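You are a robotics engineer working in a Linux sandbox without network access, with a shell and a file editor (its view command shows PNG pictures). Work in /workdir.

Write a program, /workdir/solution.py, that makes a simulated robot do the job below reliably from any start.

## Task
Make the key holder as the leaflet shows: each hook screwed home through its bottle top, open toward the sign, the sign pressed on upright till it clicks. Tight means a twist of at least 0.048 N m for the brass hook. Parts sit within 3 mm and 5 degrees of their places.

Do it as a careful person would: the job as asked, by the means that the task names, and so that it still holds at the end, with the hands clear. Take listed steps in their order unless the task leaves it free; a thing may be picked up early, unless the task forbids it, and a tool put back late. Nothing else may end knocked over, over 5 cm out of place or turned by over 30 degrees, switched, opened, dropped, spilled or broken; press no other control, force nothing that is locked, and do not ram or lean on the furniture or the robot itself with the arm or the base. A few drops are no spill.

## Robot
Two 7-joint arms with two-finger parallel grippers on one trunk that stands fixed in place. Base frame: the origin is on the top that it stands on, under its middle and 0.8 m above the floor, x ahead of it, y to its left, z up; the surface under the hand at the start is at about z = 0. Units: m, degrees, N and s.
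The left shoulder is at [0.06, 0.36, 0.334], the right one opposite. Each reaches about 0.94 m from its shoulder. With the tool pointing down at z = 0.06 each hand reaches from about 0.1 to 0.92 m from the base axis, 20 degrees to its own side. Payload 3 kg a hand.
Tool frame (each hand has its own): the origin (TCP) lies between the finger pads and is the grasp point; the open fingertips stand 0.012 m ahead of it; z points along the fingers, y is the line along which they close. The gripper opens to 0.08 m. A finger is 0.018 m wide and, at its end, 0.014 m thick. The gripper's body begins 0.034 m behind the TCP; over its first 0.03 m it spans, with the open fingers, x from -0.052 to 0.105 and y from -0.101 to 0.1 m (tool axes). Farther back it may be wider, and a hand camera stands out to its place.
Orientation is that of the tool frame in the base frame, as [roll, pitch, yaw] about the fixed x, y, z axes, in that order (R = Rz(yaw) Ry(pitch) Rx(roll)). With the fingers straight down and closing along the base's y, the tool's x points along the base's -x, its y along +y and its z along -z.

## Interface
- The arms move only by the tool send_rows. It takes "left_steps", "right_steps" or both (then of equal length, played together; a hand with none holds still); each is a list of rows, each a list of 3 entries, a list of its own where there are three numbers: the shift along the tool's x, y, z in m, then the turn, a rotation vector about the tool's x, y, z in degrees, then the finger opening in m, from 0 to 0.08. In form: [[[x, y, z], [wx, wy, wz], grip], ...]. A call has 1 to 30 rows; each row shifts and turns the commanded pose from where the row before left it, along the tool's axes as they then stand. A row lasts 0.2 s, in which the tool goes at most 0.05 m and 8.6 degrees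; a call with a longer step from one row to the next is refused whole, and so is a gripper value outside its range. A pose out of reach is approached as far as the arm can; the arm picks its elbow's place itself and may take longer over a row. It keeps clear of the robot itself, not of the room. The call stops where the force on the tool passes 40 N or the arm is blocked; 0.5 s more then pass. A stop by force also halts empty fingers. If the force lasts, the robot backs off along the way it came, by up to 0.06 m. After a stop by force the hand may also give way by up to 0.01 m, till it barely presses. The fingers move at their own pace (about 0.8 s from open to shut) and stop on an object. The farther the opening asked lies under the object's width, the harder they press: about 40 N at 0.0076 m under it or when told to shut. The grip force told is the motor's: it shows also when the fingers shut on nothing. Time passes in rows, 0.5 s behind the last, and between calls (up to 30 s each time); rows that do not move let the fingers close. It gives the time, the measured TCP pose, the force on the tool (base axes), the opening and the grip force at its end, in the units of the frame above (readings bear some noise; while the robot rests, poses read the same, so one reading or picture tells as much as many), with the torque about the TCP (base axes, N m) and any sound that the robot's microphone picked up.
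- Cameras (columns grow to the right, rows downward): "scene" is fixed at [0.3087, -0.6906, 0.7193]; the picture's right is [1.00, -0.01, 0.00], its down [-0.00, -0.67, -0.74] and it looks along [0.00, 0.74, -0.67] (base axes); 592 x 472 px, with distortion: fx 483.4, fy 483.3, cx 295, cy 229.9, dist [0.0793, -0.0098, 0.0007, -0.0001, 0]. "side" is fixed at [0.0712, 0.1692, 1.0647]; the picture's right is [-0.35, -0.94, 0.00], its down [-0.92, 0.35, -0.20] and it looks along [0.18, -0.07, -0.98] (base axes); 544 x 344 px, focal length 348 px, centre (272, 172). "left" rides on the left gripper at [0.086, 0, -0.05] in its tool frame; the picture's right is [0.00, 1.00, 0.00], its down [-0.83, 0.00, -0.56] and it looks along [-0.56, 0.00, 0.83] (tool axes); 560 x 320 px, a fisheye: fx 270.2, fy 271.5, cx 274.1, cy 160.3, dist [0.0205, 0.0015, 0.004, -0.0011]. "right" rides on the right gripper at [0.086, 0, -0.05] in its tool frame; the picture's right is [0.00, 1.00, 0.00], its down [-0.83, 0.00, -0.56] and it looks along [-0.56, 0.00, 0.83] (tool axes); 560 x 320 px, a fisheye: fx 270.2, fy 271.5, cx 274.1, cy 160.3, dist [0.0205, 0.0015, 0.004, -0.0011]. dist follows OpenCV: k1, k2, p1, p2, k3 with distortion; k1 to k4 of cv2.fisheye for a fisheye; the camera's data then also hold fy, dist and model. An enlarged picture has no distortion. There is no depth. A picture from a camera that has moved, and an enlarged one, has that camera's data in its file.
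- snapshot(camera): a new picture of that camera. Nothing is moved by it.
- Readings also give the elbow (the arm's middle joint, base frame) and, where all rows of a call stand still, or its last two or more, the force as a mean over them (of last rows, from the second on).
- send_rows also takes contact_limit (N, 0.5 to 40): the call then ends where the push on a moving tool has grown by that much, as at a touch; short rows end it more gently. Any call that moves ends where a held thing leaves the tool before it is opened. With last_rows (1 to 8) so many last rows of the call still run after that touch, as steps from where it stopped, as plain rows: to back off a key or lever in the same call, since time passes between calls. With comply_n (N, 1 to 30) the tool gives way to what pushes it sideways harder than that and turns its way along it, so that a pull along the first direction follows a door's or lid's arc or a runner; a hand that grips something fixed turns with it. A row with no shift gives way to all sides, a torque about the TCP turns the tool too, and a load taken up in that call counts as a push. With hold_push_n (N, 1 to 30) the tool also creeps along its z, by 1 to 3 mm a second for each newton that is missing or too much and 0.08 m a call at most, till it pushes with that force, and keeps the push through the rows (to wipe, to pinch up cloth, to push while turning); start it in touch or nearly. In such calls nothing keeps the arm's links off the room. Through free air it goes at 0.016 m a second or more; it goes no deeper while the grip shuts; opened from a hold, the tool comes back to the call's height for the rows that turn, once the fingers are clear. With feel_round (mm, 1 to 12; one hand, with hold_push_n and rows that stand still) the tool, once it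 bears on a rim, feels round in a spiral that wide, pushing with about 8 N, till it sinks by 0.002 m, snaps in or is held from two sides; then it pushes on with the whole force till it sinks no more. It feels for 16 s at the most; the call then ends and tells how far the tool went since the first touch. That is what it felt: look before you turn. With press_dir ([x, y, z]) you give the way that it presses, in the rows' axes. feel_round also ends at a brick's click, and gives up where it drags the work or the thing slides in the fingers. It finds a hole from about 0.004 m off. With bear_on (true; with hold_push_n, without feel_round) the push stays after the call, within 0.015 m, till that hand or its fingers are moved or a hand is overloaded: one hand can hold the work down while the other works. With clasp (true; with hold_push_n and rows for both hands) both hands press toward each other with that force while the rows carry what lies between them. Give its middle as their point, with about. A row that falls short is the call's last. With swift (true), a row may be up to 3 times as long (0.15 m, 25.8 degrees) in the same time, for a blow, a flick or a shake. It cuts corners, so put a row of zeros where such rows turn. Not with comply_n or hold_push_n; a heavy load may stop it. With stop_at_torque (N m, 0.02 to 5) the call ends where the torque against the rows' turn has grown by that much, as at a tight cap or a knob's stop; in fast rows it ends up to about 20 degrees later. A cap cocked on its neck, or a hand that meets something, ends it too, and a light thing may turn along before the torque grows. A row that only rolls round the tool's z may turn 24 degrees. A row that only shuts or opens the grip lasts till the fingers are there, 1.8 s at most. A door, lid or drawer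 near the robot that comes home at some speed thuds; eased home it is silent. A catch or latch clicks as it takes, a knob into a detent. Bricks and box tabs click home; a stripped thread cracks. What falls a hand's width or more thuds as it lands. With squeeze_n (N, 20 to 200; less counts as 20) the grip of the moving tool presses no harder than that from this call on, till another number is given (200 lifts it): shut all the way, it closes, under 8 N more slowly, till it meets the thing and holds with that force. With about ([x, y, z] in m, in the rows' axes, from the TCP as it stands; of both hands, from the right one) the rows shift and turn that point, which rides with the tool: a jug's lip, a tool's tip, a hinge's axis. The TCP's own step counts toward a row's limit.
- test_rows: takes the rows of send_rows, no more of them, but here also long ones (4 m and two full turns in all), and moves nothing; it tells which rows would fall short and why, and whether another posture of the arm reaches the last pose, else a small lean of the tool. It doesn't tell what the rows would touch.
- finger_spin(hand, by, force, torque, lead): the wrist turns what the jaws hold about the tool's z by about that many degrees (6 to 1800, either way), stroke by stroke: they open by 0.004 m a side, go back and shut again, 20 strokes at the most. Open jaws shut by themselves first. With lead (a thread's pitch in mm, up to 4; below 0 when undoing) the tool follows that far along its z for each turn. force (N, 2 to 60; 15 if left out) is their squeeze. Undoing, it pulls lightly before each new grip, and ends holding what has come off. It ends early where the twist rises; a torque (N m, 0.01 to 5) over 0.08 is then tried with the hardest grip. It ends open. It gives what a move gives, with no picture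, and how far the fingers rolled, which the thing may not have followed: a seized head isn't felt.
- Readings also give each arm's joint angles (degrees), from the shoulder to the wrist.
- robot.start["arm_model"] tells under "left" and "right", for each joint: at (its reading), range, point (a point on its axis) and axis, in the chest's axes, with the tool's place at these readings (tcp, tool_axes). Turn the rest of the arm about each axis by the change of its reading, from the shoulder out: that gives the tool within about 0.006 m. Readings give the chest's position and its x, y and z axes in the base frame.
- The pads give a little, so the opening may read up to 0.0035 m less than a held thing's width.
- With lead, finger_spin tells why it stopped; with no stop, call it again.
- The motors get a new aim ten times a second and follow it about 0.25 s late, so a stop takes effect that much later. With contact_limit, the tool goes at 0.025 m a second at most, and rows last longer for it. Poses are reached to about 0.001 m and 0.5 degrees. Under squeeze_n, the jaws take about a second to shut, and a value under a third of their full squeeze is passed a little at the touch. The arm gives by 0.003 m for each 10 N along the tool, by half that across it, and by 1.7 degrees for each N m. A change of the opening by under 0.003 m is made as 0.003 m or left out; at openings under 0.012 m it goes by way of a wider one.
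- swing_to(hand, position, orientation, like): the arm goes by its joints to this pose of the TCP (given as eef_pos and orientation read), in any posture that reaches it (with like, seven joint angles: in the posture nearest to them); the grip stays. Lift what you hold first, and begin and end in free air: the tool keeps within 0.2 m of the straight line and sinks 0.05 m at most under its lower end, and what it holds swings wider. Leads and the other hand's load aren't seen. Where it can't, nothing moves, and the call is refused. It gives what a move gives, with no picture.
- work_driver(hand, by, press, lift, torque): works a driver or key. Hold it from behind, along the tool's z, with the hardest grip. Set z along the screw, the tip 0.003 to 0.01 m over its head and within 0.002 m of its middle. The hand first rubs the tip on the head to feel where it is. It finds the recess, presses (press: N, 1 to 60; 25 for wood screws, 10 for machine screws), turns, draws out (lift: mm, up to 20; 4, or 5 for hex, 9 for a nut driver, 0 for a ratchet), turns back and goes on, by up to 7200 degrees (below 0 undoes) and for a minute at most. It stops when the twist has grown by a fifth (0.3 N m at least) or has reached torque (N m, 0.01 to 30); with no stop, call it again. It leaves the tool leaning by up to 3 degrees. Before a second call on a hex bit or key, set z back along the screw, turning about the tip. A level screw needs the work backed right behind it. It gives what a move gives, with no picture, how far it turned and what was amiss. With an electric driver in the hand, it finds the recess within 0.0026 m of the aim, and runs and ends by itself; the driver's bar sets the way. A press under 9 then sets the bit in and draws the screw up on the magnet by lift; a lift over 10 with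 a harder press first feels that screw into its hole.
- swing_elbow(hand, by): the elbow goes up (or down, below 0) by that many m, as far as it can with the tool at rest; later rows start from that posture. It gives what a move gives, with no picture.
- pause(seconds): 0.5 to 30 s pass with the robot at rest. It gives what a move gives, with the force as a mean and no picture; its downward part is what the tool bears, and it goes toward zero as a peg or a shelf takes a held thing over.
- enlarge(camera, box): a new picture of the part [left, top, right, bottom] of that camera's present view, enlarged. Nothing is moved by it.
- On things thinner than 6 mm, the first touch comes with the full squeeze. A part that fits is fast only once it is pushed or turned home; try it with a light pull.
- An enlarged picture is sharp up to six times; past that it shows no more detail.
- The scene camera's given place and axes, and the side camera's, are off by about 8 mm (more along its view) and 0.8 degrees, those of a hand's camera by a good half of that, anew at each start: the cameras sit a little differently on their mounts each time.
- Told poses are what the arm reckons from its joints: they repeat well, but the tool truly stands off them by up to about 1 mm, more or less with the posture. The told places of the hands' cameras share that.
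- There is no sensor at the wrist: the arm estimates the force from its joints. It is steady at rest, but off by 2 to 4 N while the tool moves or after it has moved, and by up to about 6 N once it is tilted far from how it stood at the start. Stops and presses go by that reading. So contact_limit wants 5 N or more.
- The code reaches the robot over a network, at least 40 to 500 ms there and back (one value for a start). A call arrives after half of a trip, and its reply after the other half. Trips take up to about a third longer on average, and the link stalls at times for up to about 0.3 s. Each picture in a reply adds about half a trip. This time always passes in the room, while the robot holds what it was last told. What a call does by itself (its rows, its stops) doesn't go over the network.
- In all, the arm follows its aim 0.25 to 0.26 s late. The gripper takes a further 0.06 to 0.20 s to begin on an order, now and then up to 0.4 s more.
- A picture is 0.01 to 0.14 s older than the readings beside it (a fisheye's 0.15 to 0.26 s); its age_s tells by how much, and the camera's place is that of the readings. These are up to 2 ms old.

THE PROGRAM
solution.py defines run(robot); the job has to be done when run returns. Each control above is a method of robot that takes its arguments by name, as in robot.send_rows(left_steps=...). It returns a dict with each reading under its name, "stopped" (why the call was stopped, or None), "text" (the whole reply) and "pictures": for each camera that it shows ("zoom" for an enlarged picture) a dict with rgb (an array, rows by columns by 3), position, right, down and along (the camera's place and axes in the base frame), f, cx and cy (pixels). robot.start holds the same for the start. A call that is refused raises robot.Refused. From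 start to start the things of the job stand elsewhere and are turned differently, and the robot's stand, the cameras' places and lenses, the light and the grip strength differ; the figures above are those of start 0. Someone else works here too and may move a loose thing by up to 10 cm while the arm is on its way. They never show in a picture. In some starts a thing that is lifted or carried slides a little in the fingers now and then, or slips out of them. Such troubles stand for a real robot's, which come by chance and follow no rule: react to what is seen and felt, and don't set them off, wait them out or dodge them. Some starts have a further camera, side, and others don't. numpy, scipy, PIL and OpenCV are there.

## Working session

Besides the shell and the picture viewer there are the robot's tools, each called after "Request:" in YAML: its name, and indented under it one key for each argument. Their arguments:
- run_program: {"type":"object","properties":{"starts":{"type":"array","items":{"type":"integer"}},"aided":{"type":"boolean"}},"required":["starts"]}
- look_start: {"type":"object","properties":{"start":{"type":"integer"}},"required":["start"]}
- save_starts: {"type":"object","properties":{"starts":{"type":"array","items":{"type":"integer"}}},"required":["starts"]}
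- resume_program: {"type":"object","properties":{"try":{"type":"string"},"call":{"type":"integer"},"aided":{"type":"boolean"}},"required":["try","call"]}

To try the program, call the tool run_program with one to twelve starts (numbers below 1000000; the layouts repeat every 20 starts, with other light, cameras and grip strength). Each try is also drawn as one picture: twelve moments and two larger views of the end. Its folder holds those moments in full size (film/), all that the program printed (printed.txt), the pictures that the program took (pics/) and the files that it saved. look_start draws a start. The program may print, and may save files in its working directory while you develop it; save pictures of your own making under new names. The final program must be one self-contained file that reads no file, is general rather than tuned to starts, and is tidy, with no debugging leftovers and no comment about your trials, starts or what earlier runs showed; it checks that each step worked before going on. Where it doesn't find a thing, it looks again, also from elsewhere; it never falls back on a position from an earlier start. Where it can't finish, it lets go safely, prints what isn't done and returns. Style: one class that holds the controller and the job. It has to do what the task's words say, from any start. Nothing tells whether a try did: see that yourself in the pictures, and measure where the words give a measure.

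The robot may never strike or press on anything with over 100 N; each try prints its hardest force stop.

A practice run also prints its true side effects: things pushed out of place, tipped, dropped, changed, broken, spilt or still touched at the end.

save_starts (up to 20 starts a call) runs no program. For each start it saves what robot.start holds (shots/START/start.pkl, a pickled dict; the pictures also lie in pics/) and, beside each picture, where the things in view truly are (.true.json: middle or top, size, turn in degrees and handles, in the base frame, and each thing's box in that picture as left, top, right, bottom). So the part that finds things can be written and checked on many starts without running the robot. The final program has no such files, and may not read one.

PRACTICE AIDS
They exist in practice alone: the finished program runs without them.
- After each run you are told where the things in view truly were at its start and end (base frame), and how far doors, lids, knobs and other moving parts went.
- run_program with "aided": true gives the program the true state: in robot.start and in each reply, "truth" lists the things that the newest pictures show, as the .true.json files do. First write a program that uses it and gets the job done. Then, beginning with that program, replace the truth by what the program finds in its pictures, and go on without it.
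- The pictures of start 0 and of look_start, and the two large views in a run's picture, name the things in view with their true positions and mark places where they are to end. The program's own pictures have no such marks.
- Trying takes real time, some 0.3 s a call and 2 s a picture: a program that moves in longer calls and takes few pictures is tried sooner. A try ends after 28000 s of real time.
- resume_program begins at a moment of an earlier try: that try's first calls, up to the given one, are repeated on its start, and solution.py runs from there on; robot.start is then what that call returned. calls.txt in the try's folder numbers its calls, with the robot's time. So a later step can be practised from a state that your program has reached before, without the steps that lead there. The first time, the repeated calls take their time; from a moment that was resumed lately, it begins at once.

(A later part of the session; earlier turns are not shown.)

View /workdir/runs/064_start272/film.png

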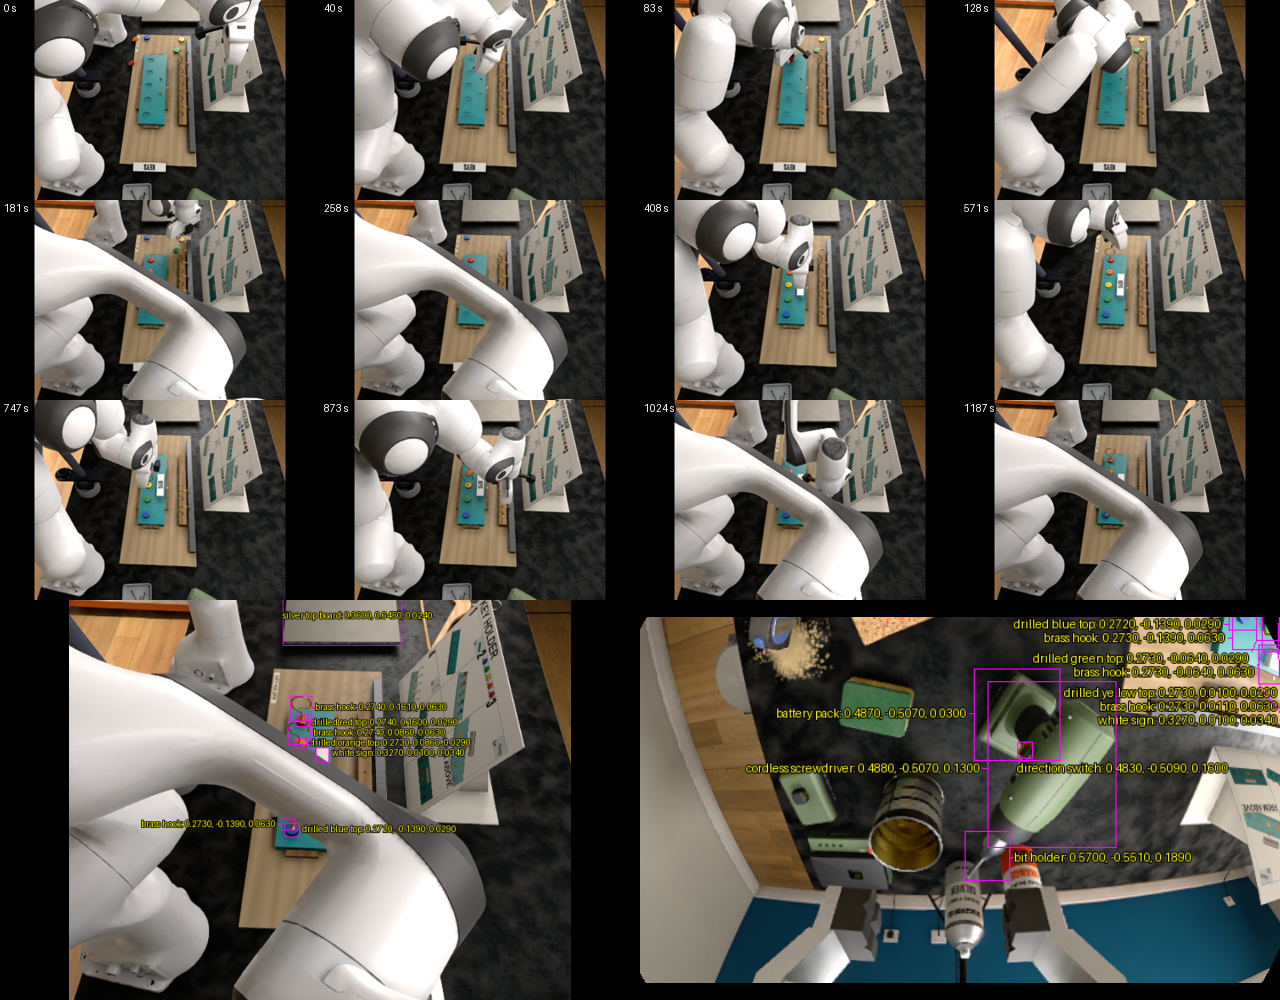

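```bash
cd /workdir && sed -n 140,250p runs/064_start272/calls.txt | tr '\n' ';' ; echo; ls runs/064_start272/pics | head -120 | tr '\n' ' '; echo; sed -n 1,70p src/e_job.py; cat dev/tools.py
```

```text
140 223.6 s send_rows;141 224.5 s send_rows;142 226.8 s send_rows;143 227.6 s send_rows;144 229.1 s send_rows;145 230.4 s send_rows;146 230.4 s snapshot;147 230.7 s enlarge;148 235.9 s send_rows;149 237.1 s test_rows;150 237.2 s test_rows;151 237.3 s test_rows;152 237.5 s test_rows;153 237.6 s test_rows;154 237.8 s test_rows;155 237.9 s test_rows;156 238.0 s test_rows;157 238.2 s test_rows;158 238.3 s test_rows;159 238.4 s test_rows;160 244.5 s send_rows;161 244.7 s test_rows;162 248.0 s send_rows;163 254.2 s send_rows;164 255.7 s test_rows;165 255.8 s test_rows;166 255.9 s test_rows;167 256.1 s test_rows;168 256.2 s test_rows;169 256.4 s test_rows;170 256.5 s test_rows;171 256.6 s test_rows;172 256.8 s test_rows;173 256.9 s test_rows;174 258.0 s send_rows;175 258.1 s test_rows;176 261.5 s send_rows;177 261.6 s snapshot;178 261.7 s enlarge;179 267.0 s send_rows;180 267.1 s test_rows;181 267.3 s test_rows;182 267.4 s test_rows;183 267.6 s test_rows;184 268.7 s send_rows;185 268.8 s test_rows;186 272.2 s send_rows;187 272.2 s snapshot;188 272.4 s enlarge;189 273.4 s test_rows;190 274.7 s send_rows;191 276.0 s send_rows;192 277.0 s send_rows;193 278.9 s send_rows;194 280.6 s send_rows;195 281.6 s send_rows;196 285.4 s test_rows;197 289.7 s send_rows;198 292.6 s send_rows;199 293.6 s send_rows;200 294.9 s send_rows;201 301.2 s send_rows;202 302.9 s test_rows;203 308.9 s send_rows;204 308.9 s snapshot;205 309.2 s enlarge;206 310.8 s test_rows;207 312.0 s send_rows;208 313.4 s send_rows;209 314.3 s send_rows;210 316.3 s send_rows;211 317.4 s send_rows;212 318.4 s send_rows;213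 318.6 s test_rows;214 320.4 s send_rows;215 320.4 s enlarge;216 321.9 s send_rows;217 322.8 s send_rows;218 325.1 s send_rows;219 325.9 s send_rows;220 326.8 s send_rows;221 328.2 s send_rows;222 328.2 s snapshot;223 328.4 s enlarge;224 333.9 s send_rows;225 334.8 s test_rows;226 338.9 s send_rows;227 338.9 s snapshot;228 344.9 s send_rows;229 345.0 s test_rows;230 345.1 s test_rows;231 345.2 s test_rows;232 346.4 s send_rows;233 346.6 s test_rows;234 350.9 s send_rows;235 351.0 s snapshot;236 352.5 s test_rows;237 353.7 s send_rows;238 355.1 s send_rows;239 356.1 s send_rows;240 358.1 s send_rows;241 359.2 s send_rows;242 360.2 s send_rows;243 365.3 s test_rows;244 368.5 s send_rows;245 371.3 s send_rows;246 372.2 s send_rows;247 373.6 s send_rows;248 377.2 s send_rows;249 378.4 s swing_to;250 379.0 s test_rows;
000_left.json 000_left.png 000_right.json 000_right.png 000_scene.json 000_scene.png 000_side.json 000_side.png 010_left.json 010_left.png 013_left.json 013_left.png 015_left.json 015_left.png 018_left.json 018_left.png 020_left.json 020_left.png 024_right.json 024_right.png 027_right.json 027_right.png 029_right.json 029_right.png 031_right.json 031_right.png 034_right.json 034_right.png 041_right.json 041_right.png 042_zoom.json 042_zoom.png 054_zoom.json 054_zoom.png 063_right.json 063_right.png 064_zoom.json 064_zoom.png 072_left.json 072_left.png 073_zoom.json 073_zoom.png 082_right.json 082_right.png 083_zoom.json 083_zoom.png 102_right.json 102_right.png 103_zoom.json 103_zoom.png 114_zoom.json 114_zoom.png 122_right.json 122_right.png 123_zoom.json 123_zoom.png 128_left.json 128_left.png 129_zoom.json 129_zoom.png 140_zoom.json 140_zoom.png 147_left.json 147_left.png 148_zoom.json 148_zoom.png 154_left.json 154_left.png 155_zoom.json 155_zoom.png 166_zoom.json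 166_zoom.png 174_left.json 174_left.png 175_zoom.json 175_zoom.png 207_left.json 207_left.png 208_zoom.json 208_zoom.png 218_left.json 218_left.png 219_zoom.json 219_zoom.png 237_left.json 237_left.png 238_zoom.json 238_zoom.png 248_zoom.json 248_zoom.png 256_left.json 256_left.png 257_zoom.json 257_zoom.png 261_right.json 261_right.png 270_right.json 270_right.png 288_right.json 288_right.png 299_right.json 299_right.png 300_zoom.json 300_zoom.png 307_right.json 307_right.png 324_zoom.json 324_zoom.png 332_zoom.json 332_zoom.png 381_zoom.json 381_zoom.png 384_zoom.json 384_zoom.png 391_zoom.json 391_zoom.png 441_zoom.json 441_zoom.png 444_zoom.json 444_zoom.png 
    # ---- Picking up and putting down ----

    def top_holds(self, pose, leans, fine):
        """The ways to hold a top: the tool's pose, the cost, and its lean to the top if it can be seated held so."""
        axis, middle, holds = pose[:3, 2], self.carry(pose, TOP_HEIGHT / 2 * UP), []
        rises = (0, 0.0012, 0.0024) if fine and self.tilt_of(pose) > 8 else (0,)
        for lean, heading in self.combinations(leans, range(0, 360, 5 if fine else 15)):
            ahead, aside = self.pose(turn=heading * UP)[:3, :2].T
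            across = -np.degrees(np.arctan2(axis @ aside, axis[2]))
            for roll in {int(np.clip(across, -most, most) / 3) * 3 for most in ((0, 6, 9, 12) if fine else (0, 9))}:
                tool = self.pose(turn=roll * ahead) @ self.downward((0, 0, 0), heading, lean)
                x, y, z = axis @ tool[:3, :3]
                skew, slant = abs(np.degrees(np.arcsin(y))), np.degrees(np.arctan2(x, -z))
                steep = max(0.0, abs(slant) / 45 - 1)
                height = TOP_GRIP - TOP_HEIGHT / 2 - 0.002 * steep - 0.0045 * np.clip((skew - 5) / 10, 0, 1)
                tool[:3, 3] = middle + height * tool[:3, :3] @ (x, 0, z) / np.hypot(x, z)
                awkward = max(slant, -2 * slant) / 45 + skew / 12
                kind = round(slant / 5) * 5 if skew < 5 and -4 < slant < 34 else None
                holds += [(self.raised(self.backed(tool, 0.008 * steep), rise), awkward + rise / 0.0015, kind)
                          for rise in rises]
        return holds

    def sign_holds(self, pose, leans, fine):
        """The ways to hold the sign: the tool's pose, the cost, and which end it holds if it can be mounted held so."""
        rolls = (0, 8, -8, 16, -16) if self.tilt_of(pose) > 8 else (0,)
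        ends = [(SEAT_PITCH / 2, 180), (-SEAT_PITCH / 2, 0), (0, 0), (0, 180)]
        ends += self.combinations((-0.048, -0.02, 0.02, 0.048), (0, 180)).tolist() if fine else []
        return [(pose @ self.downward((along, 0, SIGN_GRIP + rise + abs(lean) * 0.04 * MM), heading, lean)
                 @ self.pose(turn=(roll, 0, 0)), max(lean, -2 * lean) / 45 + abs(roll) / 16 + rise / 0.004,
                 (heading, rise) if abs(along) == SEAT_PITCH / 2 and lean == roll == 0 else None)
                for along, heading in ends
                for lean, roll, rise in self.combinations(leans, rolls, (0, 0.002, 0.004))]

    def approaches(self, tool, points, obstacles, upright=False):
        """For each hand that can come to a pose: the cost, the hand and the poses of its last stretch."""
        poses = [self.raised(tool, rise) if upright else self.backed(tool, rise) for rise in (0.055, 0.025, 0.0)]
        strains = {hand: max(self.strain(hand, pose) for pose in poses) for hand in SIDE}
        if min(strains.values()) == np.inf:
            return []
        room = min(self.room(pose, points, obstacles) for pose in poses)
        if room < 1.2 * MM:
            return []
        cost = max(0.0, 1 - room / 0.005) * 2 + self.tilt_of(tool) / 60
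        return [(cost + strain, hand, poses) for hand, strain in strains.items() if strain < np.inf]

    def settings(self, name, in_hand, place):
        """The ways to bring a part, held so, to a place; a top may lie there turned any way."""
        obstacles, points = self.obstacles(but=name), self.body(GAP)
        tool = self.pose(-place[:3, 3]) @ place @ np.linalg.inv(in_hand)
        return [way for heading in (range(0, 360, 15) if name in TOPS else (0,))
                for way in self.approaches(self.pose(place[:3, 3], heading * UP) @ tool, points, obstacles, True)]

    def grasps(self, name, pose, leans=LEANS, fine=False):
        """The ways to pick up a part: cost, hand, poses, and whether it can go straight to its place from there."""
        obstacles, points = self.obstacles(but=name), self.body(GAP)
        place, onward, ways = self.raised(self.place_of(name), 0.003 * (name in TOPS)), {None: []}, []
        setbacks = self.setbacks(place)
        for tool, awkward, kind in (self.top_holds if name in TOPS else self.sign_holds)(pose, leans, fine):
            blocked = sum(np.linalg.norm((tool - other)[:2, 3]) < 0.012 and abs(tool[:3, 1] @ other[:3, 1]) > 0.95
                          for other in self.blocked_grasps)
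            for cost, hand, poses in self.approaches(tool, points, obstacles) if blocked < 3 else []:
                if kind not in onward:
                    onward[kind] = self.settings(name, self.between(tool, pose), place)
                rest = min([way[0] for way in onward[kind] if way[1] == hand] + [2.5])
                ways.append((cost + awkward + 3 * blocked + setbacks[hand] + rest + self.effort(hand, poses[0]),
                             hand, poses, rest < 2.5))
        return ways

    def effort(self, hand, tool):
        turn = abs(self.wrist(hand, tool)[1] - self.wrist(hand, self.aim[hand])[1])
"""offline helpers: build, fake robot, drawing"""
import sys,glob,pickle,json,importlib.util,numpy as np,cv2,os
def build(dev=None,out='solution.py'):
    t=''.join(open(f).read() for f in sorted(glob.glob('/workdir/src/[a-z]_*.py')))
    if dev is not None: t+='\n\n'+dev+'\n'+open('/workdir/dev/wrap.py').read()
    open('/workdir/'+out,'w').write(t)
def module():
    build(out='tmp/main.py'); s=importlib.util.spec_from_file_location('main','/workdir/tmp/main.py'); m=importlib.util.module_from_spec(s); s.loader.exec_module(m); return m
class Fake:
    class Refused(Exception): pass
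    def __init__(s,n=0): s.start=pickle.load(open(f'/workdir/shots/{n}/start.pkl','rb'))
    def test_rows(s,**k): return {'text':'every row is in reach'}
def draw(k,pic,pose,segs,im=None,col=(255,0,255),up=1):
    if im is None: im=cv2.resize(pic['rgb'][:,:,::-1],None,fx=up,fy=up,interpolation=cv2.INTER_CUBIC)
    for a,b in segs:
        P=k.project(pic,k.carry(pose,np.linspace(a,b,max(2,int(np.linalg.norm(b-a)/0.002)))[:-1]))
        for p in (P+0.5)*up-0.5: cv2.circle(im,tuple(int(v) for v in np.round(p*16)),16,col,-1,cv2.LINE_AA,4)
    return im
def mont(ims,cols,w,out='/workdir/tmp/a.png',labels=None,flip=True):
    ims=[cv2.resize(i[::-1,::-1] if flip else i,(w,int(i.shape[0]*w/i.shape[1])),interpolation=cv2.INTER_AREA) for i in ims]
    H=max(i.shape[0] for i in ims); R=(len(ims)+cols-1)//cols; M=np.zeros((R*H,cols*w,3),np.uint8)
    for n,i in enumerate(ims):
        if labels: cv2.putText(i,labels[n],(3,14),0,0.45,(0,0,0),3); cv2.putText(i,labels[n],(3,14),0,0.45,(255,255,255),1)
        M[n//cols*H:n//cols*H+i.shape[0],n%cols*w:n%cols*w+w]=i
    cv2.imwrite(out,M)
def load(k,f):
    d=pickle.load(open(f,'rb')); p=dict(d['pic']); p['rgb']=cv2.imdecode(p.pop('png'),1); d['pic']=p
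    k.hand=d['hand']; k.reading[k.hand+'_width']=d['width']; k.plaque=d['plaque']; k.parts=dict(d['parts']); k.held=d['held']; k.done=set(d.get('done',())); return d
def show(files,cols=4,w=420):
    m=module(); k=m.KeyHolder(Fake()); ims=[];lab=[]
    for f in files:
        d=load(k,f); p=d['pic']; r=d.get('res'); im=p['rgb'][:,:,::-1].copy()
        if r is not None:
            if d['kind']=='top': im=draw(k,p,r,k.top_outline(p,r,d['args'][4] if len(d['args'])>4 else False))
            if d['kind']=='sign': im=draw(k,p,r,k.sign_outline())
            if d['kind']=='hook': im=draw(k,p,r,k.hook_outline(p,r))
            if d['kind']=='trace': im=draw(k,p,r,k.closed(np.vstack([m.WIRE,m.HOOK_TIP]))[:-1])
            if d['kind']=='seat': im=draw(k,p,r,np.vstack([k.closed(k.ring(0.016,0.004)),k.closed(k.ring(0.0019,0,16))]))
        ims.append(im); lab.append(f.split('/')[-2][4:]+' '+f.split('/')[-1][:-4])
    mont(ims,cols,w,labels=lab)
if __name__=='__main__':
    dev=sys.argv[1] if len(sys.argv)>1 else None
    if len(sys.argv)>2:
        import base64,zlib
        dev='STATE=%r\n'%base64.b64encode(zlib.compress(open('/workdir/runs/%s/s%04d.pkl'%(sys.argv[2],int(sys.argv[3])),'rb').read())).decode()+dev
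    build(dev)
```

```bash
cd /workdir && sed -n 250,400p runs/064_start272/calls.txt | tr '\n' ';' ; echo; cat dev/wrap.py | head -120; sed -n 70,82p src/e_job.py
```

```text
250 379.0 s test_rows;251 383.2 s send_rows;252 383.3 s snapshot;253 384.0 s test_rows;254 385.3 s send_rows;255 386.6 s send_rows;256 387.6 s send_rows;257 389.5 s send_rows;258 390.8 s send_rows;259 391.8 s send_rows;260 391.9 s test_rows;261 394.7 s send_rows;262 394.8 s snapshot;263 394.9 s enlarge;264 396.1 s send_rows;265 397.4 s send_rows;266 398.4 s send_rows;267 401.4 s send_rows;268 402.7 s send_rows;269 404.1 s send_rows;270 404.1 s snapshot;271 404.3 s test_rows;272 407.7 s send_rows;273 408.9 s send_rows;274 410.4 s send_rows;275 411.4 s send_rows;276 413.3 s send_rows;277 414.3 s send_rows;278 415.2 s send_rows;279 416.2 s send_rows;280 417.1 s send_rows;281 418.1 s send_rows;282 419.4 s send_rows;283 420.6 s send_rows;284 420.7 s test_rows;285 425.3 s send_rows;286 425.4 s enlarge;287 428.0 s send_rows;288 428.9 s send_rows;289 430.5 s send_rows;290 431.6 s send_rows;291 433.8 s send_rows;292 435.7 s send_rows;293 435.8 s enlarge;294 437.8 s send_rows;295 438.9 s send_rows;296 439.9 s send_rows;297 443.2 s send_rows;298 448.4 s send_rows;299 449.7 s send_rows;300 450.9 s send_rows;301 454.6 s send_rows;302 456.5 s send_rows;303 459.8 s send_rows;304 466.3 s send_rows;305 468.1 s send_rows;306 471.0 s send_rows;307 477.1 s send_rows;308 478.5 s send_rows;309 481.4 s send_rows;310 487.7 s send_rows;311 489.6 s send_rows;312 492.9 s send_rows;313 499.4 s send_rows;314 501.5 s send_rows;315 503.6 s send_rows;316 509.2 s send_rows;317 511.2 s send_rows;318 513.7 s send_rows;319 519.5 s send_rows;320 520.8 s send_rows;321 524.1 s send_rows;322 530.6 s send_rows;323 531.8 s send_rows;324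 535.1 s send_rows;325 541.6 s send_rows;326 543.1 s send_rows;327 545.3 s send_rows;328 551.0 s send_rows;329 552.5 s send_rows;330 556.2 s send_rows;331 562.5 s send_rows;332 564.3 s send_rows;333 567.1 s send_rows;334 568.2 s send_rows;335 569.2 s send_rows;336 571.4 s send_rows;337 571.4 s enlarge;338 572.3 s test_rows;339 575.9 s send_rows;340 576.0 s enlarge;341 578.8 s send_rows;342 579.7 s send_rows;343 581.2 s send_rows;344 582.4 s send_rows;345 584.5 s send_rows;346 586.5 s send_rows;347 586.6 s enlarge;348 588.5 s send_rows;349 589.7 s send_rows;350 590.7 s send_rows;351 594.0 s send_rows;352 599.2 s send_rows;353 601.0 s send_rows;354 602.1 s send_rows;355 603.1 s send_rows;356 606.8 s send_rows;357 608.0 s send_rows;358 610.5 s send_rows;359 616.7 s send_rows;360 618.0 s send_rows;361 620.2 s send_rows;362 625.9 s send_rows;363 627.8 s send_rows;364 630.1 s send_rows;365 636.2 s send_rows;366 637.8 s send_rows;367 640.0 s send_rows;368 645.6 s send_rows;369 647.0 s send_rows;370 649.5 s send_rows;371 655.5 s send_rows;372 657.2 s send_rows;373 659.8 s send_rows;374 665.7 s send_rows;375 667.8 s send_rows;376 670.3 s send_rows;377 676.3 s send_rows;378 679.2 s send_rows;379 681.7 s send_rows;380 688.0 s send_rows;381 689.4 s send_rows;382 691.5 s send_rows;383 697.5 s send_rows;384 699.3 s send_rows;385 701.5 s send_rows;386 707.9 s send_rows;387 709.0 s send_rows;388 711.5 s send_rows;389 712.2 s send_rows;390 713.3 s send_rows;391 714.3 s send_rows;392 716.7 s send_rows;393 716.7 s enlarge;394 717.7 s test_rows;395 721.3 s send_rows;396 721.4 s enlarge;397 724.2 s send_rows;398 725.1 s send_rows;399 726.7 s send_rows;400 727.8 s send_rows;
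# ---------------- dev wrapper (not part of the final file) ----------------
import pickle, time, traceback
_Base = KeyHolder
np.set_printoptions(suppress=True)
class Dev(_Base):
    n = 0; refused = []
    truth = {}; told = 0
    def log(s, *a):
        t = ' '.join(['[%.0f]' % s.reading['clock']] + [str(x) for x in a])
        for x, y in (("{'stop_at_torque': 0.3}", 'T'), ("{'contact_limit': 8}", 'C'), ('array', ''), ('np.float64', ''), ('stopped in row', 'STOP')): t = t.replace(x, y)
        open('log.txt', 'a').write(t.split(' hand): the force on the tool changed')[0].split(' hand): the torque grew')[0] + '\n')
        if ('TROUBLE' in t or 'MOVED' in t) and Dev.told < 6: Dev.told += 1; print(t[:160], flush=True)
    def keep(s, kind, picture, **kw):
        Dev.n += 1
        pic = {k: v for k, v in picture.items() if k != 'rgb'}
        pic['png'] = cv2.imencode('.png', picture['rgb'])[1]
        pickle.dump(dict(kind=kind, pic=pic, hand=s.hand, width=s.width(), plaque=s.plaque, parts=dict(s.parts), held=s.held,
                         done=set(s.done), err=s.mount_error[s.hand], truth=s.reading.get('truth'), **kw), open('d%03d_%s.pkl' % (Dev.n, kind), 'wb'))
        return Dev.n
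    def true(s, name, near=None):
        key = {'sign': 'white sign'}.get(name, 'drilled %s top' % name if name in TOPS else 'hook' if 'hook' in name else name)
        c = [t for t in s.reading.get('truth') or [] if key in t['name'] and 'centre' in t]
        if near is not None: c.sort(key=lambda t: np.linalg.norm(np.array(t['centre'][:2]) - near[:2]))
        return c[0] if c else None
    def cmp(s, name, pose):
        if pose is None: return 'NONE truth %s' % ((s.true(name) or {}).get('centre'),)
        c = s.carry(pose, (0, 0, 0.006 if name in TOPS else 0.007)); t = s.true(name)
        out = '%s tilt %.1f' % (np.round(c * 1e3, 1), s.tilt_of(pose)) + (' yaw %.1f' % s.heading_of(pose) if name == 'sign' else '')
        if t: out += ' err %s ttilt %s' % (np.round((c - t['centre']) * 1e3, 1), t['tilt']) + (' tyaw %s' % t['yaw'] if name == 'sign' else '')
        return out
    def photo(s, points=None):
        a = s.measured(s.hand); p = super().photo(points); d = np.linalg.norm((p['tool'] - a)[:3, 3])
        if d > 0.0005: s.log('  drift at photo %.1f mm' % (d * 1e3))
        return p
    def fit(s, *a, **k):
        r = super().fit(*a, **k); s.share = r[1]; return r
    def fit_top(s, picture, colour, *a, **k):
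        s.share = -1; r = super().fit_top(picture, colour, *a, **k); n = s.keep('top', picture, colour=colour, args=a, kw=k, res=r)
        s.log(' #%d top' % n, colour, 'held' if s.held else '', s.cmp(colour, r), 'share %.2f' % s.share,
              ('slid %s' % np.round(s.between(a[0], r)[:3, 3] * 1e3, 1)) if s.held and r is not None else ''); return r
    def fit_seat(s, picture, colour):
        r = super().fit_seat(picture, colour); s.keep('seat', picture, colour=colour, res=r)
        s.log('  seat', None if r is None else np.round((r - s.seat(colour))[:3, 3] * 1e3, 1), 'share %.2f' % s.share); return r
    def fit_sign(s, picture, *a):
        s.share = -1; r = super().fit_sign(picture, *a); n = s.keep('sign', picture, args=a, res=r)
        s.log(' #%d sign' % n, 'held' if s.held else '', s.cmp('sign', r), 'share %.2f' % s.share); return r
    def fit_pegs(s, picture):
        r = super().fit_pegs(picture); n = s.keep('pegs', picture, res=r)
        s.log(' #%d pegs' % n, None if r is None else (np.round((r - s.sign_place())[:3, 3] * 1e3, 1), round(s.heading_of(r), 2))); return r
    def notice(s, picture, names):
        b = dict(s.parts); s.keep('wide', picture); r = super().notice(picture, names)
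        ch = [n for n in s.parts if n not in b or s.parts[n] is not b[n]]
        for n in ch: s.log('  noticed', n, s.cmp(n, s.parts[n]))
        return r
    def calibrate(s, o):
        super().calibrate(o); e = s.mount_error[s.hand]; t = s.true('plaque')
        s.log('cal', s.hand, np.round(e[:3, 3] * 1e3, 1), np.round(s.turn_of(e), 2), 'plaque', np.round(s.plaque[:3, 3] * 1e3, 1), round(s.heading_of(s.plaque), 2))
    def first_in_reach(s, options):
        s.refused = []; r = super().first_in_reach(options)
        if s.refused or r is None: s.log('  refused %d of %d' % (len(s.refused), len(options)), s.refused[:2], 'FAILED' if r is None else '')
        return r
    def reaches(s, poses, **kw):
        ok = super().reaches(poses, **kw)
        if not ok: s.refused.append('%s %s t%.0f %s' % (s.hand[0], np.round(poses[-1][:3, 3], 3), s.tilt_of(poses[-1]), np.round(s.wrist(s.hand, poses[-1]), 2)))
        return ok
    def send(s, rows, **o):
        goal = s.aim[s.hand]
        for a, b, _ in rows: goal = goal @ s.pose(a, b)
        try: return super().send(rows, **o)
        finally:
            r = s.reading; m = s.measured(s.hand); h = s.hand
            ex = [l for l in r['text'].split('\n') if not l.startswith(('left_', 'right_', 'chest', 'clock', 'left joints', 'right joints'))]
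            if VERBOSE or r['stopped'] or 'out of reach' in r['text'] or 'heard' in r['text'] or 'contact_limit' in o or 'stop_at_torque' in o:
                s.log('   ', h[0], len(rows), o or '', 'at', np.round(m[:3, 3] * 1e3, 1), 'off', np.round((m - goal)[:3, 3] * 1e3, 1), 'F', r[h + '_wrist_force'], 'w', r[h + '_width'], 'Tz', r[h + '_torque'][2], 'hd %.1f' % s.heading_of(m), ' '.join(ex)[:200])
            s.reading.pop('heard', None); s.watch()
    def attempt(s, step, *a, **k):
        s.dump(); s.log('==', step.__name__, *a, 'call', Counted.calls); r = super().attempt(step, *a, **k); s.log('== ->', r); return r
    seen = {}
    def watch(s):
        for t in s.reading.get('truth') or []:
            if 'centre' in t and ('drilled' in t['name'] or 'sign' in t['name']):
                n = t['name'].split()[1]; c = np.array(t['centre']); b = Dev.seen.get(n); Dev.seen[n] = c
                if s.held and s.held[0] == n: Dev.seen[n] = None
                elif b is not None and np.linalg.norm(c - b) > 0.004: s.log('  MOVED', n, b, c, t['tilt'])
    def dump(s):
        st = {k: v for k, v in s.__dict__.items() if k not in ('robot', 'survey')}; st['calls'] = Counted.calls
        st['reading'] = {k: v for k, v in s.reading.items() if k not in ('pictures', 'arm_model')}
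        st['lens'] = {h: {**l, 'rgb': np.zeros_like(l['rgb'])} for h, l in s.lens.items()}
        pickle.dump(st, open('s%04d.pkl' % Counted.calls, 'wb'))
    def straighten(s):
        b = s.reading[s.hand + '_joint angles']; t = s.reading['clock']; super().straighten(); s.log(' straightened', s.hand, b, '->', s.reading[s.hand + '_joint angles'], '%.1f s' % (s.reading['clock'] - t), s.reading['stopped'], s.reading[s.hand + '_width'])
    def put_down(s): s.log(' put down'); return super().put_down()
    def slide_free(s, n): s.log(' slide free', n); return super().slide_free(n)
    def search(s, n): s.log(' search', n); return super().search(n)
    def pick_up(s, n, *a):
        super().pick_up(n, *a)
        s.log(' picked', n, s.hand, 'tilt %.0f lean %.0f' % (s.tilt_of(s.aim[s.hand]), s.tilt_of(s.held[1])), 'heading %.0f' % s.heading_of(s.aim[s.hand]), 'w', s.width())
    def note(s, t):
        s.log('TROUBLE', repr(t))
        if not isinstance(t, RuntimeError): s.log(traceback.format_exc())
    def fit_hook(s, picture, guess, moves, slack, sunk=False):
        s.share = -1; r = super().fit_hook(picture, guess, moves, slack, sunk); n = s.keep('hook', picture, args=(guess, moves, slack, sunk), res=r)
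        t = s.true('x hook', guess[:3, 3]); d = None if r is None else s.between(guess, r)
        s.log(' #%d hook' % n, 'held' if s.held else '', None if r is None else (np.round(d[:3, 3] * 1e3, 1), np.round(s.turn_of(d), 1), 'tip', np.round(s.carry(r, HOOK_TIP) * 1e3, 1), 'yaw %.1f' % s.heading_of(r)), 'share %.2f' % s.share, t and (t['centre'], t['yaw'], t['tilt'])); return r
    def trace_hook(s, name, pictures, poses, spread):
        r, score = super().trace_hook(name, pictures, poses, spread)
        ns = [s.keep('trace', p, name=name, res=r, score=score, guess=poses[0]) for p in pictures]
        c = s.carry(r, (0, 0, -0.047)); T = sorted([t for t in s.reading.get('truth') or [] if 'hook' in t['name'] and 'centre' in t], key=lambda t: np.linalg.norm(t['centre'] - c))
        s.log(' #%s trace' % ns, np.round(c * 1e3, 1), 'tilt %.0f' % np.degrees(np.arccos(r[2, 2])), 'score %.2f' % score, T and (T[0]['centre'], T[0]['tilt']),
              '' if len(poses) > 1 else ('moved', np.round(s.between(poses[0], r)[:3, 3] * 1e3), np.round(s.turn_of(s.between(poses[0], r)))))
        return r, score
    def take_hook(s, name, grip):
        super().take_hook(name, grip); h = s.held[1]
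        s.log(' took', name, s.hand, 'tool tilt %.0f hd %.0f' % (s.tilt_of(grip), s.heading_of(grip)), 'tcp in hook', np.round(np.linalg.inv(h)[:3, 3] * 1e3), 'rel %.0f' % s.tilt_of(h), 'w', s.width())
    def measure_held_hook(s, also):
        b = s.held[1]; p = super().measure_held_hook(also)
        s.log('  in hand: was', np.round(s.carry(b, HOOK_TIP) * 1e3, 1), 'now', np.round(s.carry(s.held[1], HOOK_TIP) * 1e3, 1), 'loop', np.round(s.held[1][:3, 3] * 1e3, 1)); return p
    def gauge_hook(s, levels):
        b = s.held[1]; super().gauge_hook(levels); s.log('  MISS gauged', np.round(s.carry(b, HOOK_TIP)[2] * 1e3, 1), '->', np.round(s.carry(s.held[1], HOOK_TIP)[2] * 1e3, 1))
    def rack_hole(s, p, c):
        turn = abs(self.wrist(hand, tool)[1] - self.wrist(hand, self.aim[hand])[1])
        return turn / 900 + 0.3 * (not self.close(self.aim[hand], tool, 0.015, 20))

    def faces_camera(self, name):
        pose = self.parts[name]
        toward = (self.aim[self.hand] @ self.mount[self.hand] - pose)[:3, 3]
        return toward @ pose[:3, 2] > 0.5 * np.linalg.norm(toward)

    def come_to(self, name):
        """Brings a hand over a part and looks till it is sure of it. Returns the grasp; None if it is in its place."""
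        exact = False
        for detours in range(8):
            if name not in self.parts:
```

```bash
cd /workdir && cat tmp/m.sh; bash tmp/m.sh runs/064_start272/pics 4 400 147_left 154_left 166_zoom 174_left 207_left 208_zoom 218_left 219_zoom 237_left 238_zoom 248_zoom 256_left
```

```text
#!/bin/bash
# usage: m.sh dir cols width names...
D=$1; C=$2; W=$3; shift 3
python3 - "$D" "$C" "$W" "$@" <<'P'
import sys,cv2,numpy as np,glob
D,C,W=sys.argv[1],int(sys.argv[2]),int(sys.argv[3]); ims=[]
for n in sys.argv[4:]:
  for f in sorted(glob.glob(f'{D}/{n}.png')):
    i=cv2.imread(f)
    if 'scene' not in f and 'film' not in f and '_side' not in f and 'dbg' not in f: i=i[::-1,::-1].copy()
    if W: i=cv2.resize(i,(W,int(i.shape[0]*W/i.shape[1])),interpolation=cv2.INTER_AREA)
    cv2.putText(i,f.split('/')[-1][:-4] if '*' not in D else f.split('/')[1][4:],(4,16),0,0.55,(255,0,255),2); ims.append(i)
H=max(i.shape[0] for i in ims); Wd=max(i.shape[1] for i in ims); R=(len(ims)+C-1)//C
M=np.zeros((R*H,C*Wd,3),np.uint8)
for k,i in enumerate(ims): M[k//C*H:k//C*H+i.shape[0],k%C*Wd:k%C*Wd+i.shape[1]]=i
cv2.imwrite('/workdir/tmp/a.png',M)
P
```

View /workdir/tmp/a.png

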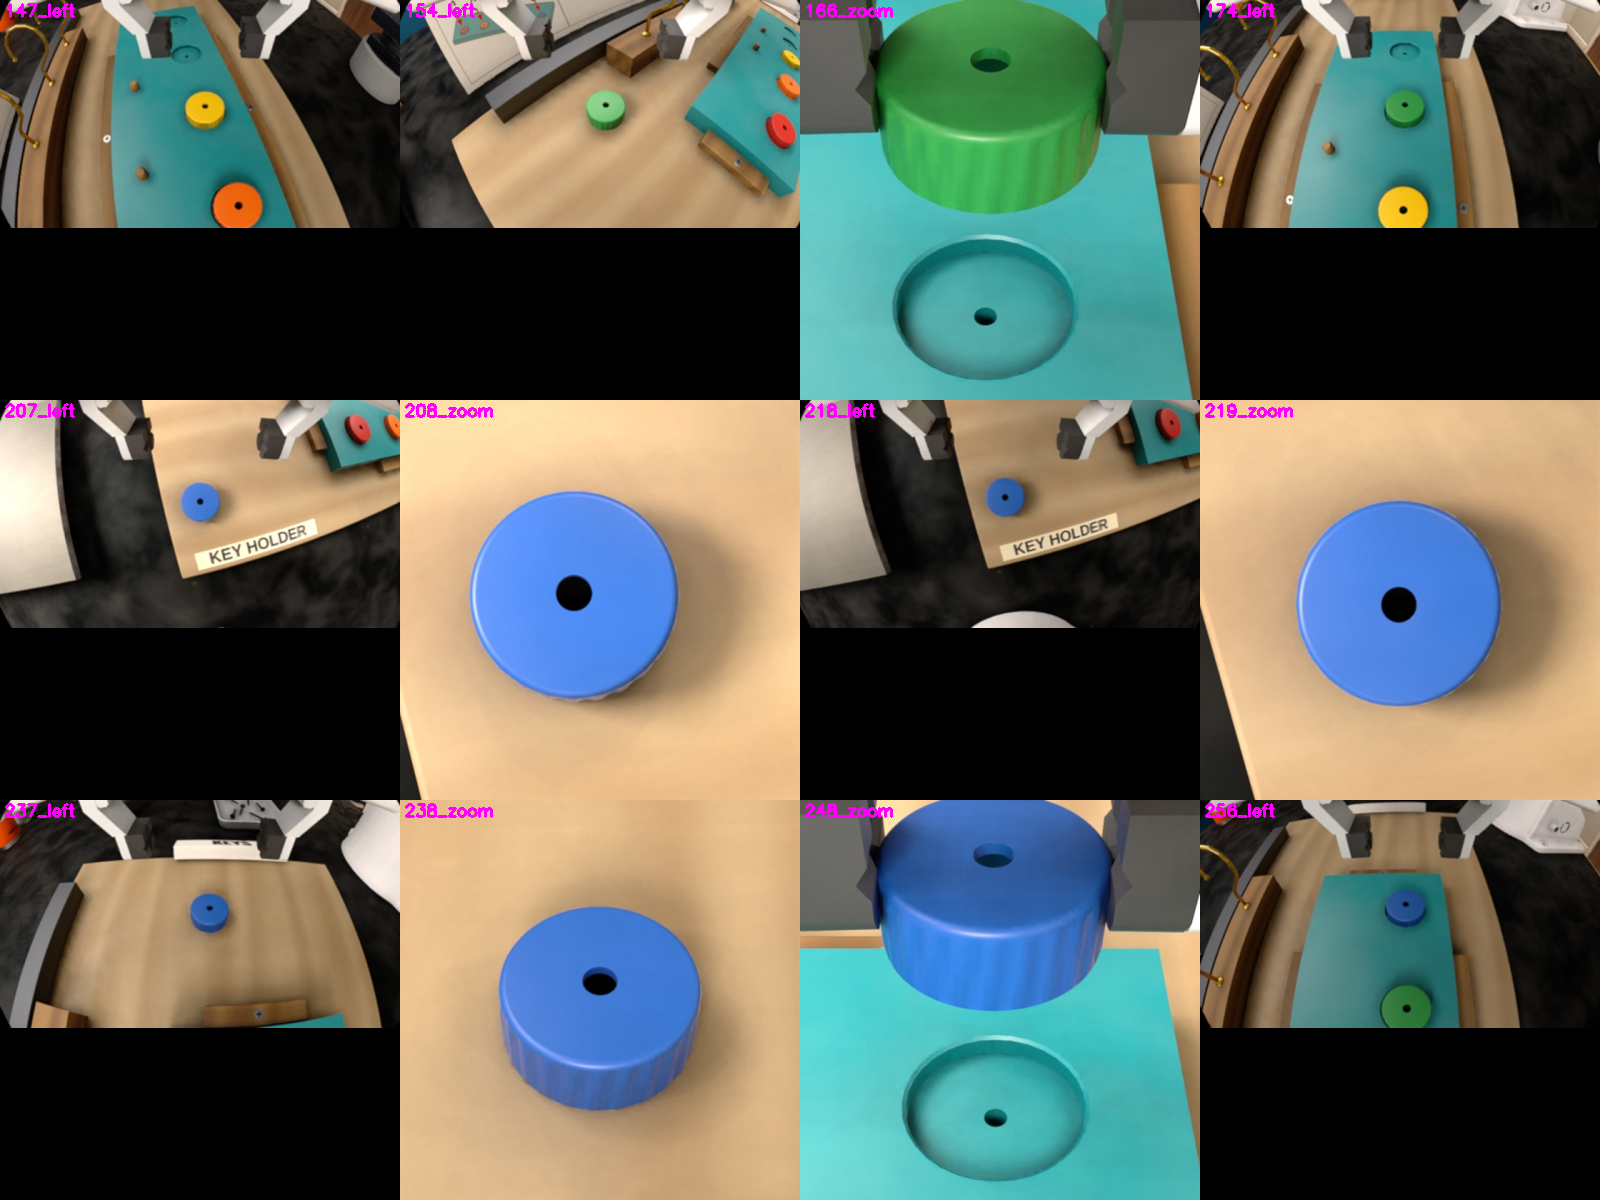

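```bash
cd /workdir && for d in runs/052_start113 runs/053_start137 runs/053_start149; do echo $d; grep " T at" $d/log.txt | awk '{for(i=1;i<=NF;i++){if($i=="w")w=$(i+1); if($i=="Tz")t=$(i+1); if($i=="hd")h=$(i+1)}; printf "%s/%s ", w, t}' | cut -c1-1100; echo; done; grep -il "crack" runs/*/log.txt runs/*/printed.txt | head; echo "sounds:"; grep -ho "heard[^;]*" runs/05*/log.txt | cut -c1-60 | sort | uniq -c | sort -rn | head
```

```text
runs/052_start113
0.0032/-0.21 0.0032/-0.09 0.0032/-0.16 0.0032/-0.2 0.0032/-0.28 0.0032/-0.16 0.0034/-0.15 0.0034/-0.16 0.0034/-0.25 0.0034/-0.14 0.0043/0.11 0.0032/-0.06 0.0032/-0.02 0.0032/-0.08 0.0032/0.06 0.0034/-0.11 0.0032/-0.23 0.0034/-0.18 0.0034/-0.17 0.0034/-0.28 0.0034/0.02 0.0036/-0.09 0.0049/0.09 0.0032/-0.04 0.0032/-0.01 0.0032/-0.1 0.0034/-0.1 0.0032/-0.19 0.0034/0.0 0.0034/-0.24 0.0034/-0.22 0.0034/-0.29 0.0034/0.03 0.0043/0.23 0.0032/-0.13 0.0032/-0.27 0.0032/0.0 0.0032/-0.22 0.0032/-0.1 0.0032/-0.04 0.0032/0.05 0.0034/-0.22 0.0034/-0.07 0.0034/-0.14 0.0034/-0.24 0.0041/0.1 0.0032/0.07 0.0032/0.13 0.0032/0.03 0.0032/0.12 0.0032/-0.04 0.0034/0.26 0.0034/0.09 0.0034/0.1 0.0034/0.21 0.0034/0.15 0.0043/0.47 

runs/053_start137
0.0033/-0.08 0.0034/-0.08 0.0034/-0.06 0.0033/-0.13 0.0034/-0.1 0.0034/-0.11 0.0034/-0.08 0.0035/-0.06 0.0035/-0.08 0.0035/0.0 0.0036/-0.06 0.0035/0.02 0.0047/0.28 0.0034/-0.01 0.0034/-0.08 0.0034/-0.01 0.0034/0.06 0.0035/-0.01 0.0035/-0.07 0.0035/-0.06 0.0035/-0.07 0.0035/0.05 0.0036/-0.08 0.0048/0.21 0.0033/-0.16 0.0033/0.01 0.0033/0.02 0.0034/-0.13 0.0035/0.08 0.0034/-0.03 0.0035/-0.04 0.0035/-0.1 0.0035/-0.08 0.0036/-0.11 0.004/0.26 0.0034/-0.04 0.0033/-0.26 0.0034/-0.12 0.0034/-0.15 0.0034/0.02 0.0035/0.03 0.0035/0.0 0.0035/-0.09 0.0036/0.02 0.0036/-0.02 0.0041/0.29 0.0034/0.12 0.0033/0.17 0.0034/-0.13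 0.0035/0.01 0.0035/-0.06 0.0035/-0.01 0.0035/-0.12 0.0035/-0.01 0.0035/0.14 0.0035/-0.05 0.0035/0.23 0.0035/0.07 0.0036/-0.13 0.0047/0.23 

runs/053_start149
0.0032/0.1 0.0032/0.09 0.0035/0.05 0.0032/0.03 0.0032/0.0 0.0035/-0.04 0.0035/0.07 0.0035/0.01 0.0035/0.02 0.0035/-0.01 0.0046/0.42 0.0032/0.07 0.0032/0.04 0.0032/0.15 0.0032/-0.04 0.0035/0.01 0.0035/0.0 0.0035/0.12 0.0035/0.03 0.0035/0.04 0.0035/0.08 0.0046/0.24 0.0032/0.0 0.0032/-0.01 0.0032/0.06 0.0035/0.08 0.0035/-0.01 0.0035/0.1 0.0035/0.11 0.0035/0.12 0.0035/0.05 0.0035/0.04 0.0041/0.3 0.0032/-0.15 0.0032/-0.03 0.0032/-0.02 0.0032/0.06 0.0035/-0.06 0.0035/-0.01 0.0035/0.07 0.0035/-0.13 0.0035/-0.04 0.0035/-0.09 0.0052/0.31 0.0032/-0.08 0.0035/-0.04 0.0035/-0.06 0.0035/-0.03 0.0035/-0.07 0.0035/-0.05 0.0035/0.01 0.0035/-0.13 0.0035/-0.11 0.0035/-0.12 0.0049/0.21 

sounds:
     10 heard: snap
      1 heard: snap STOP 8 (right
```

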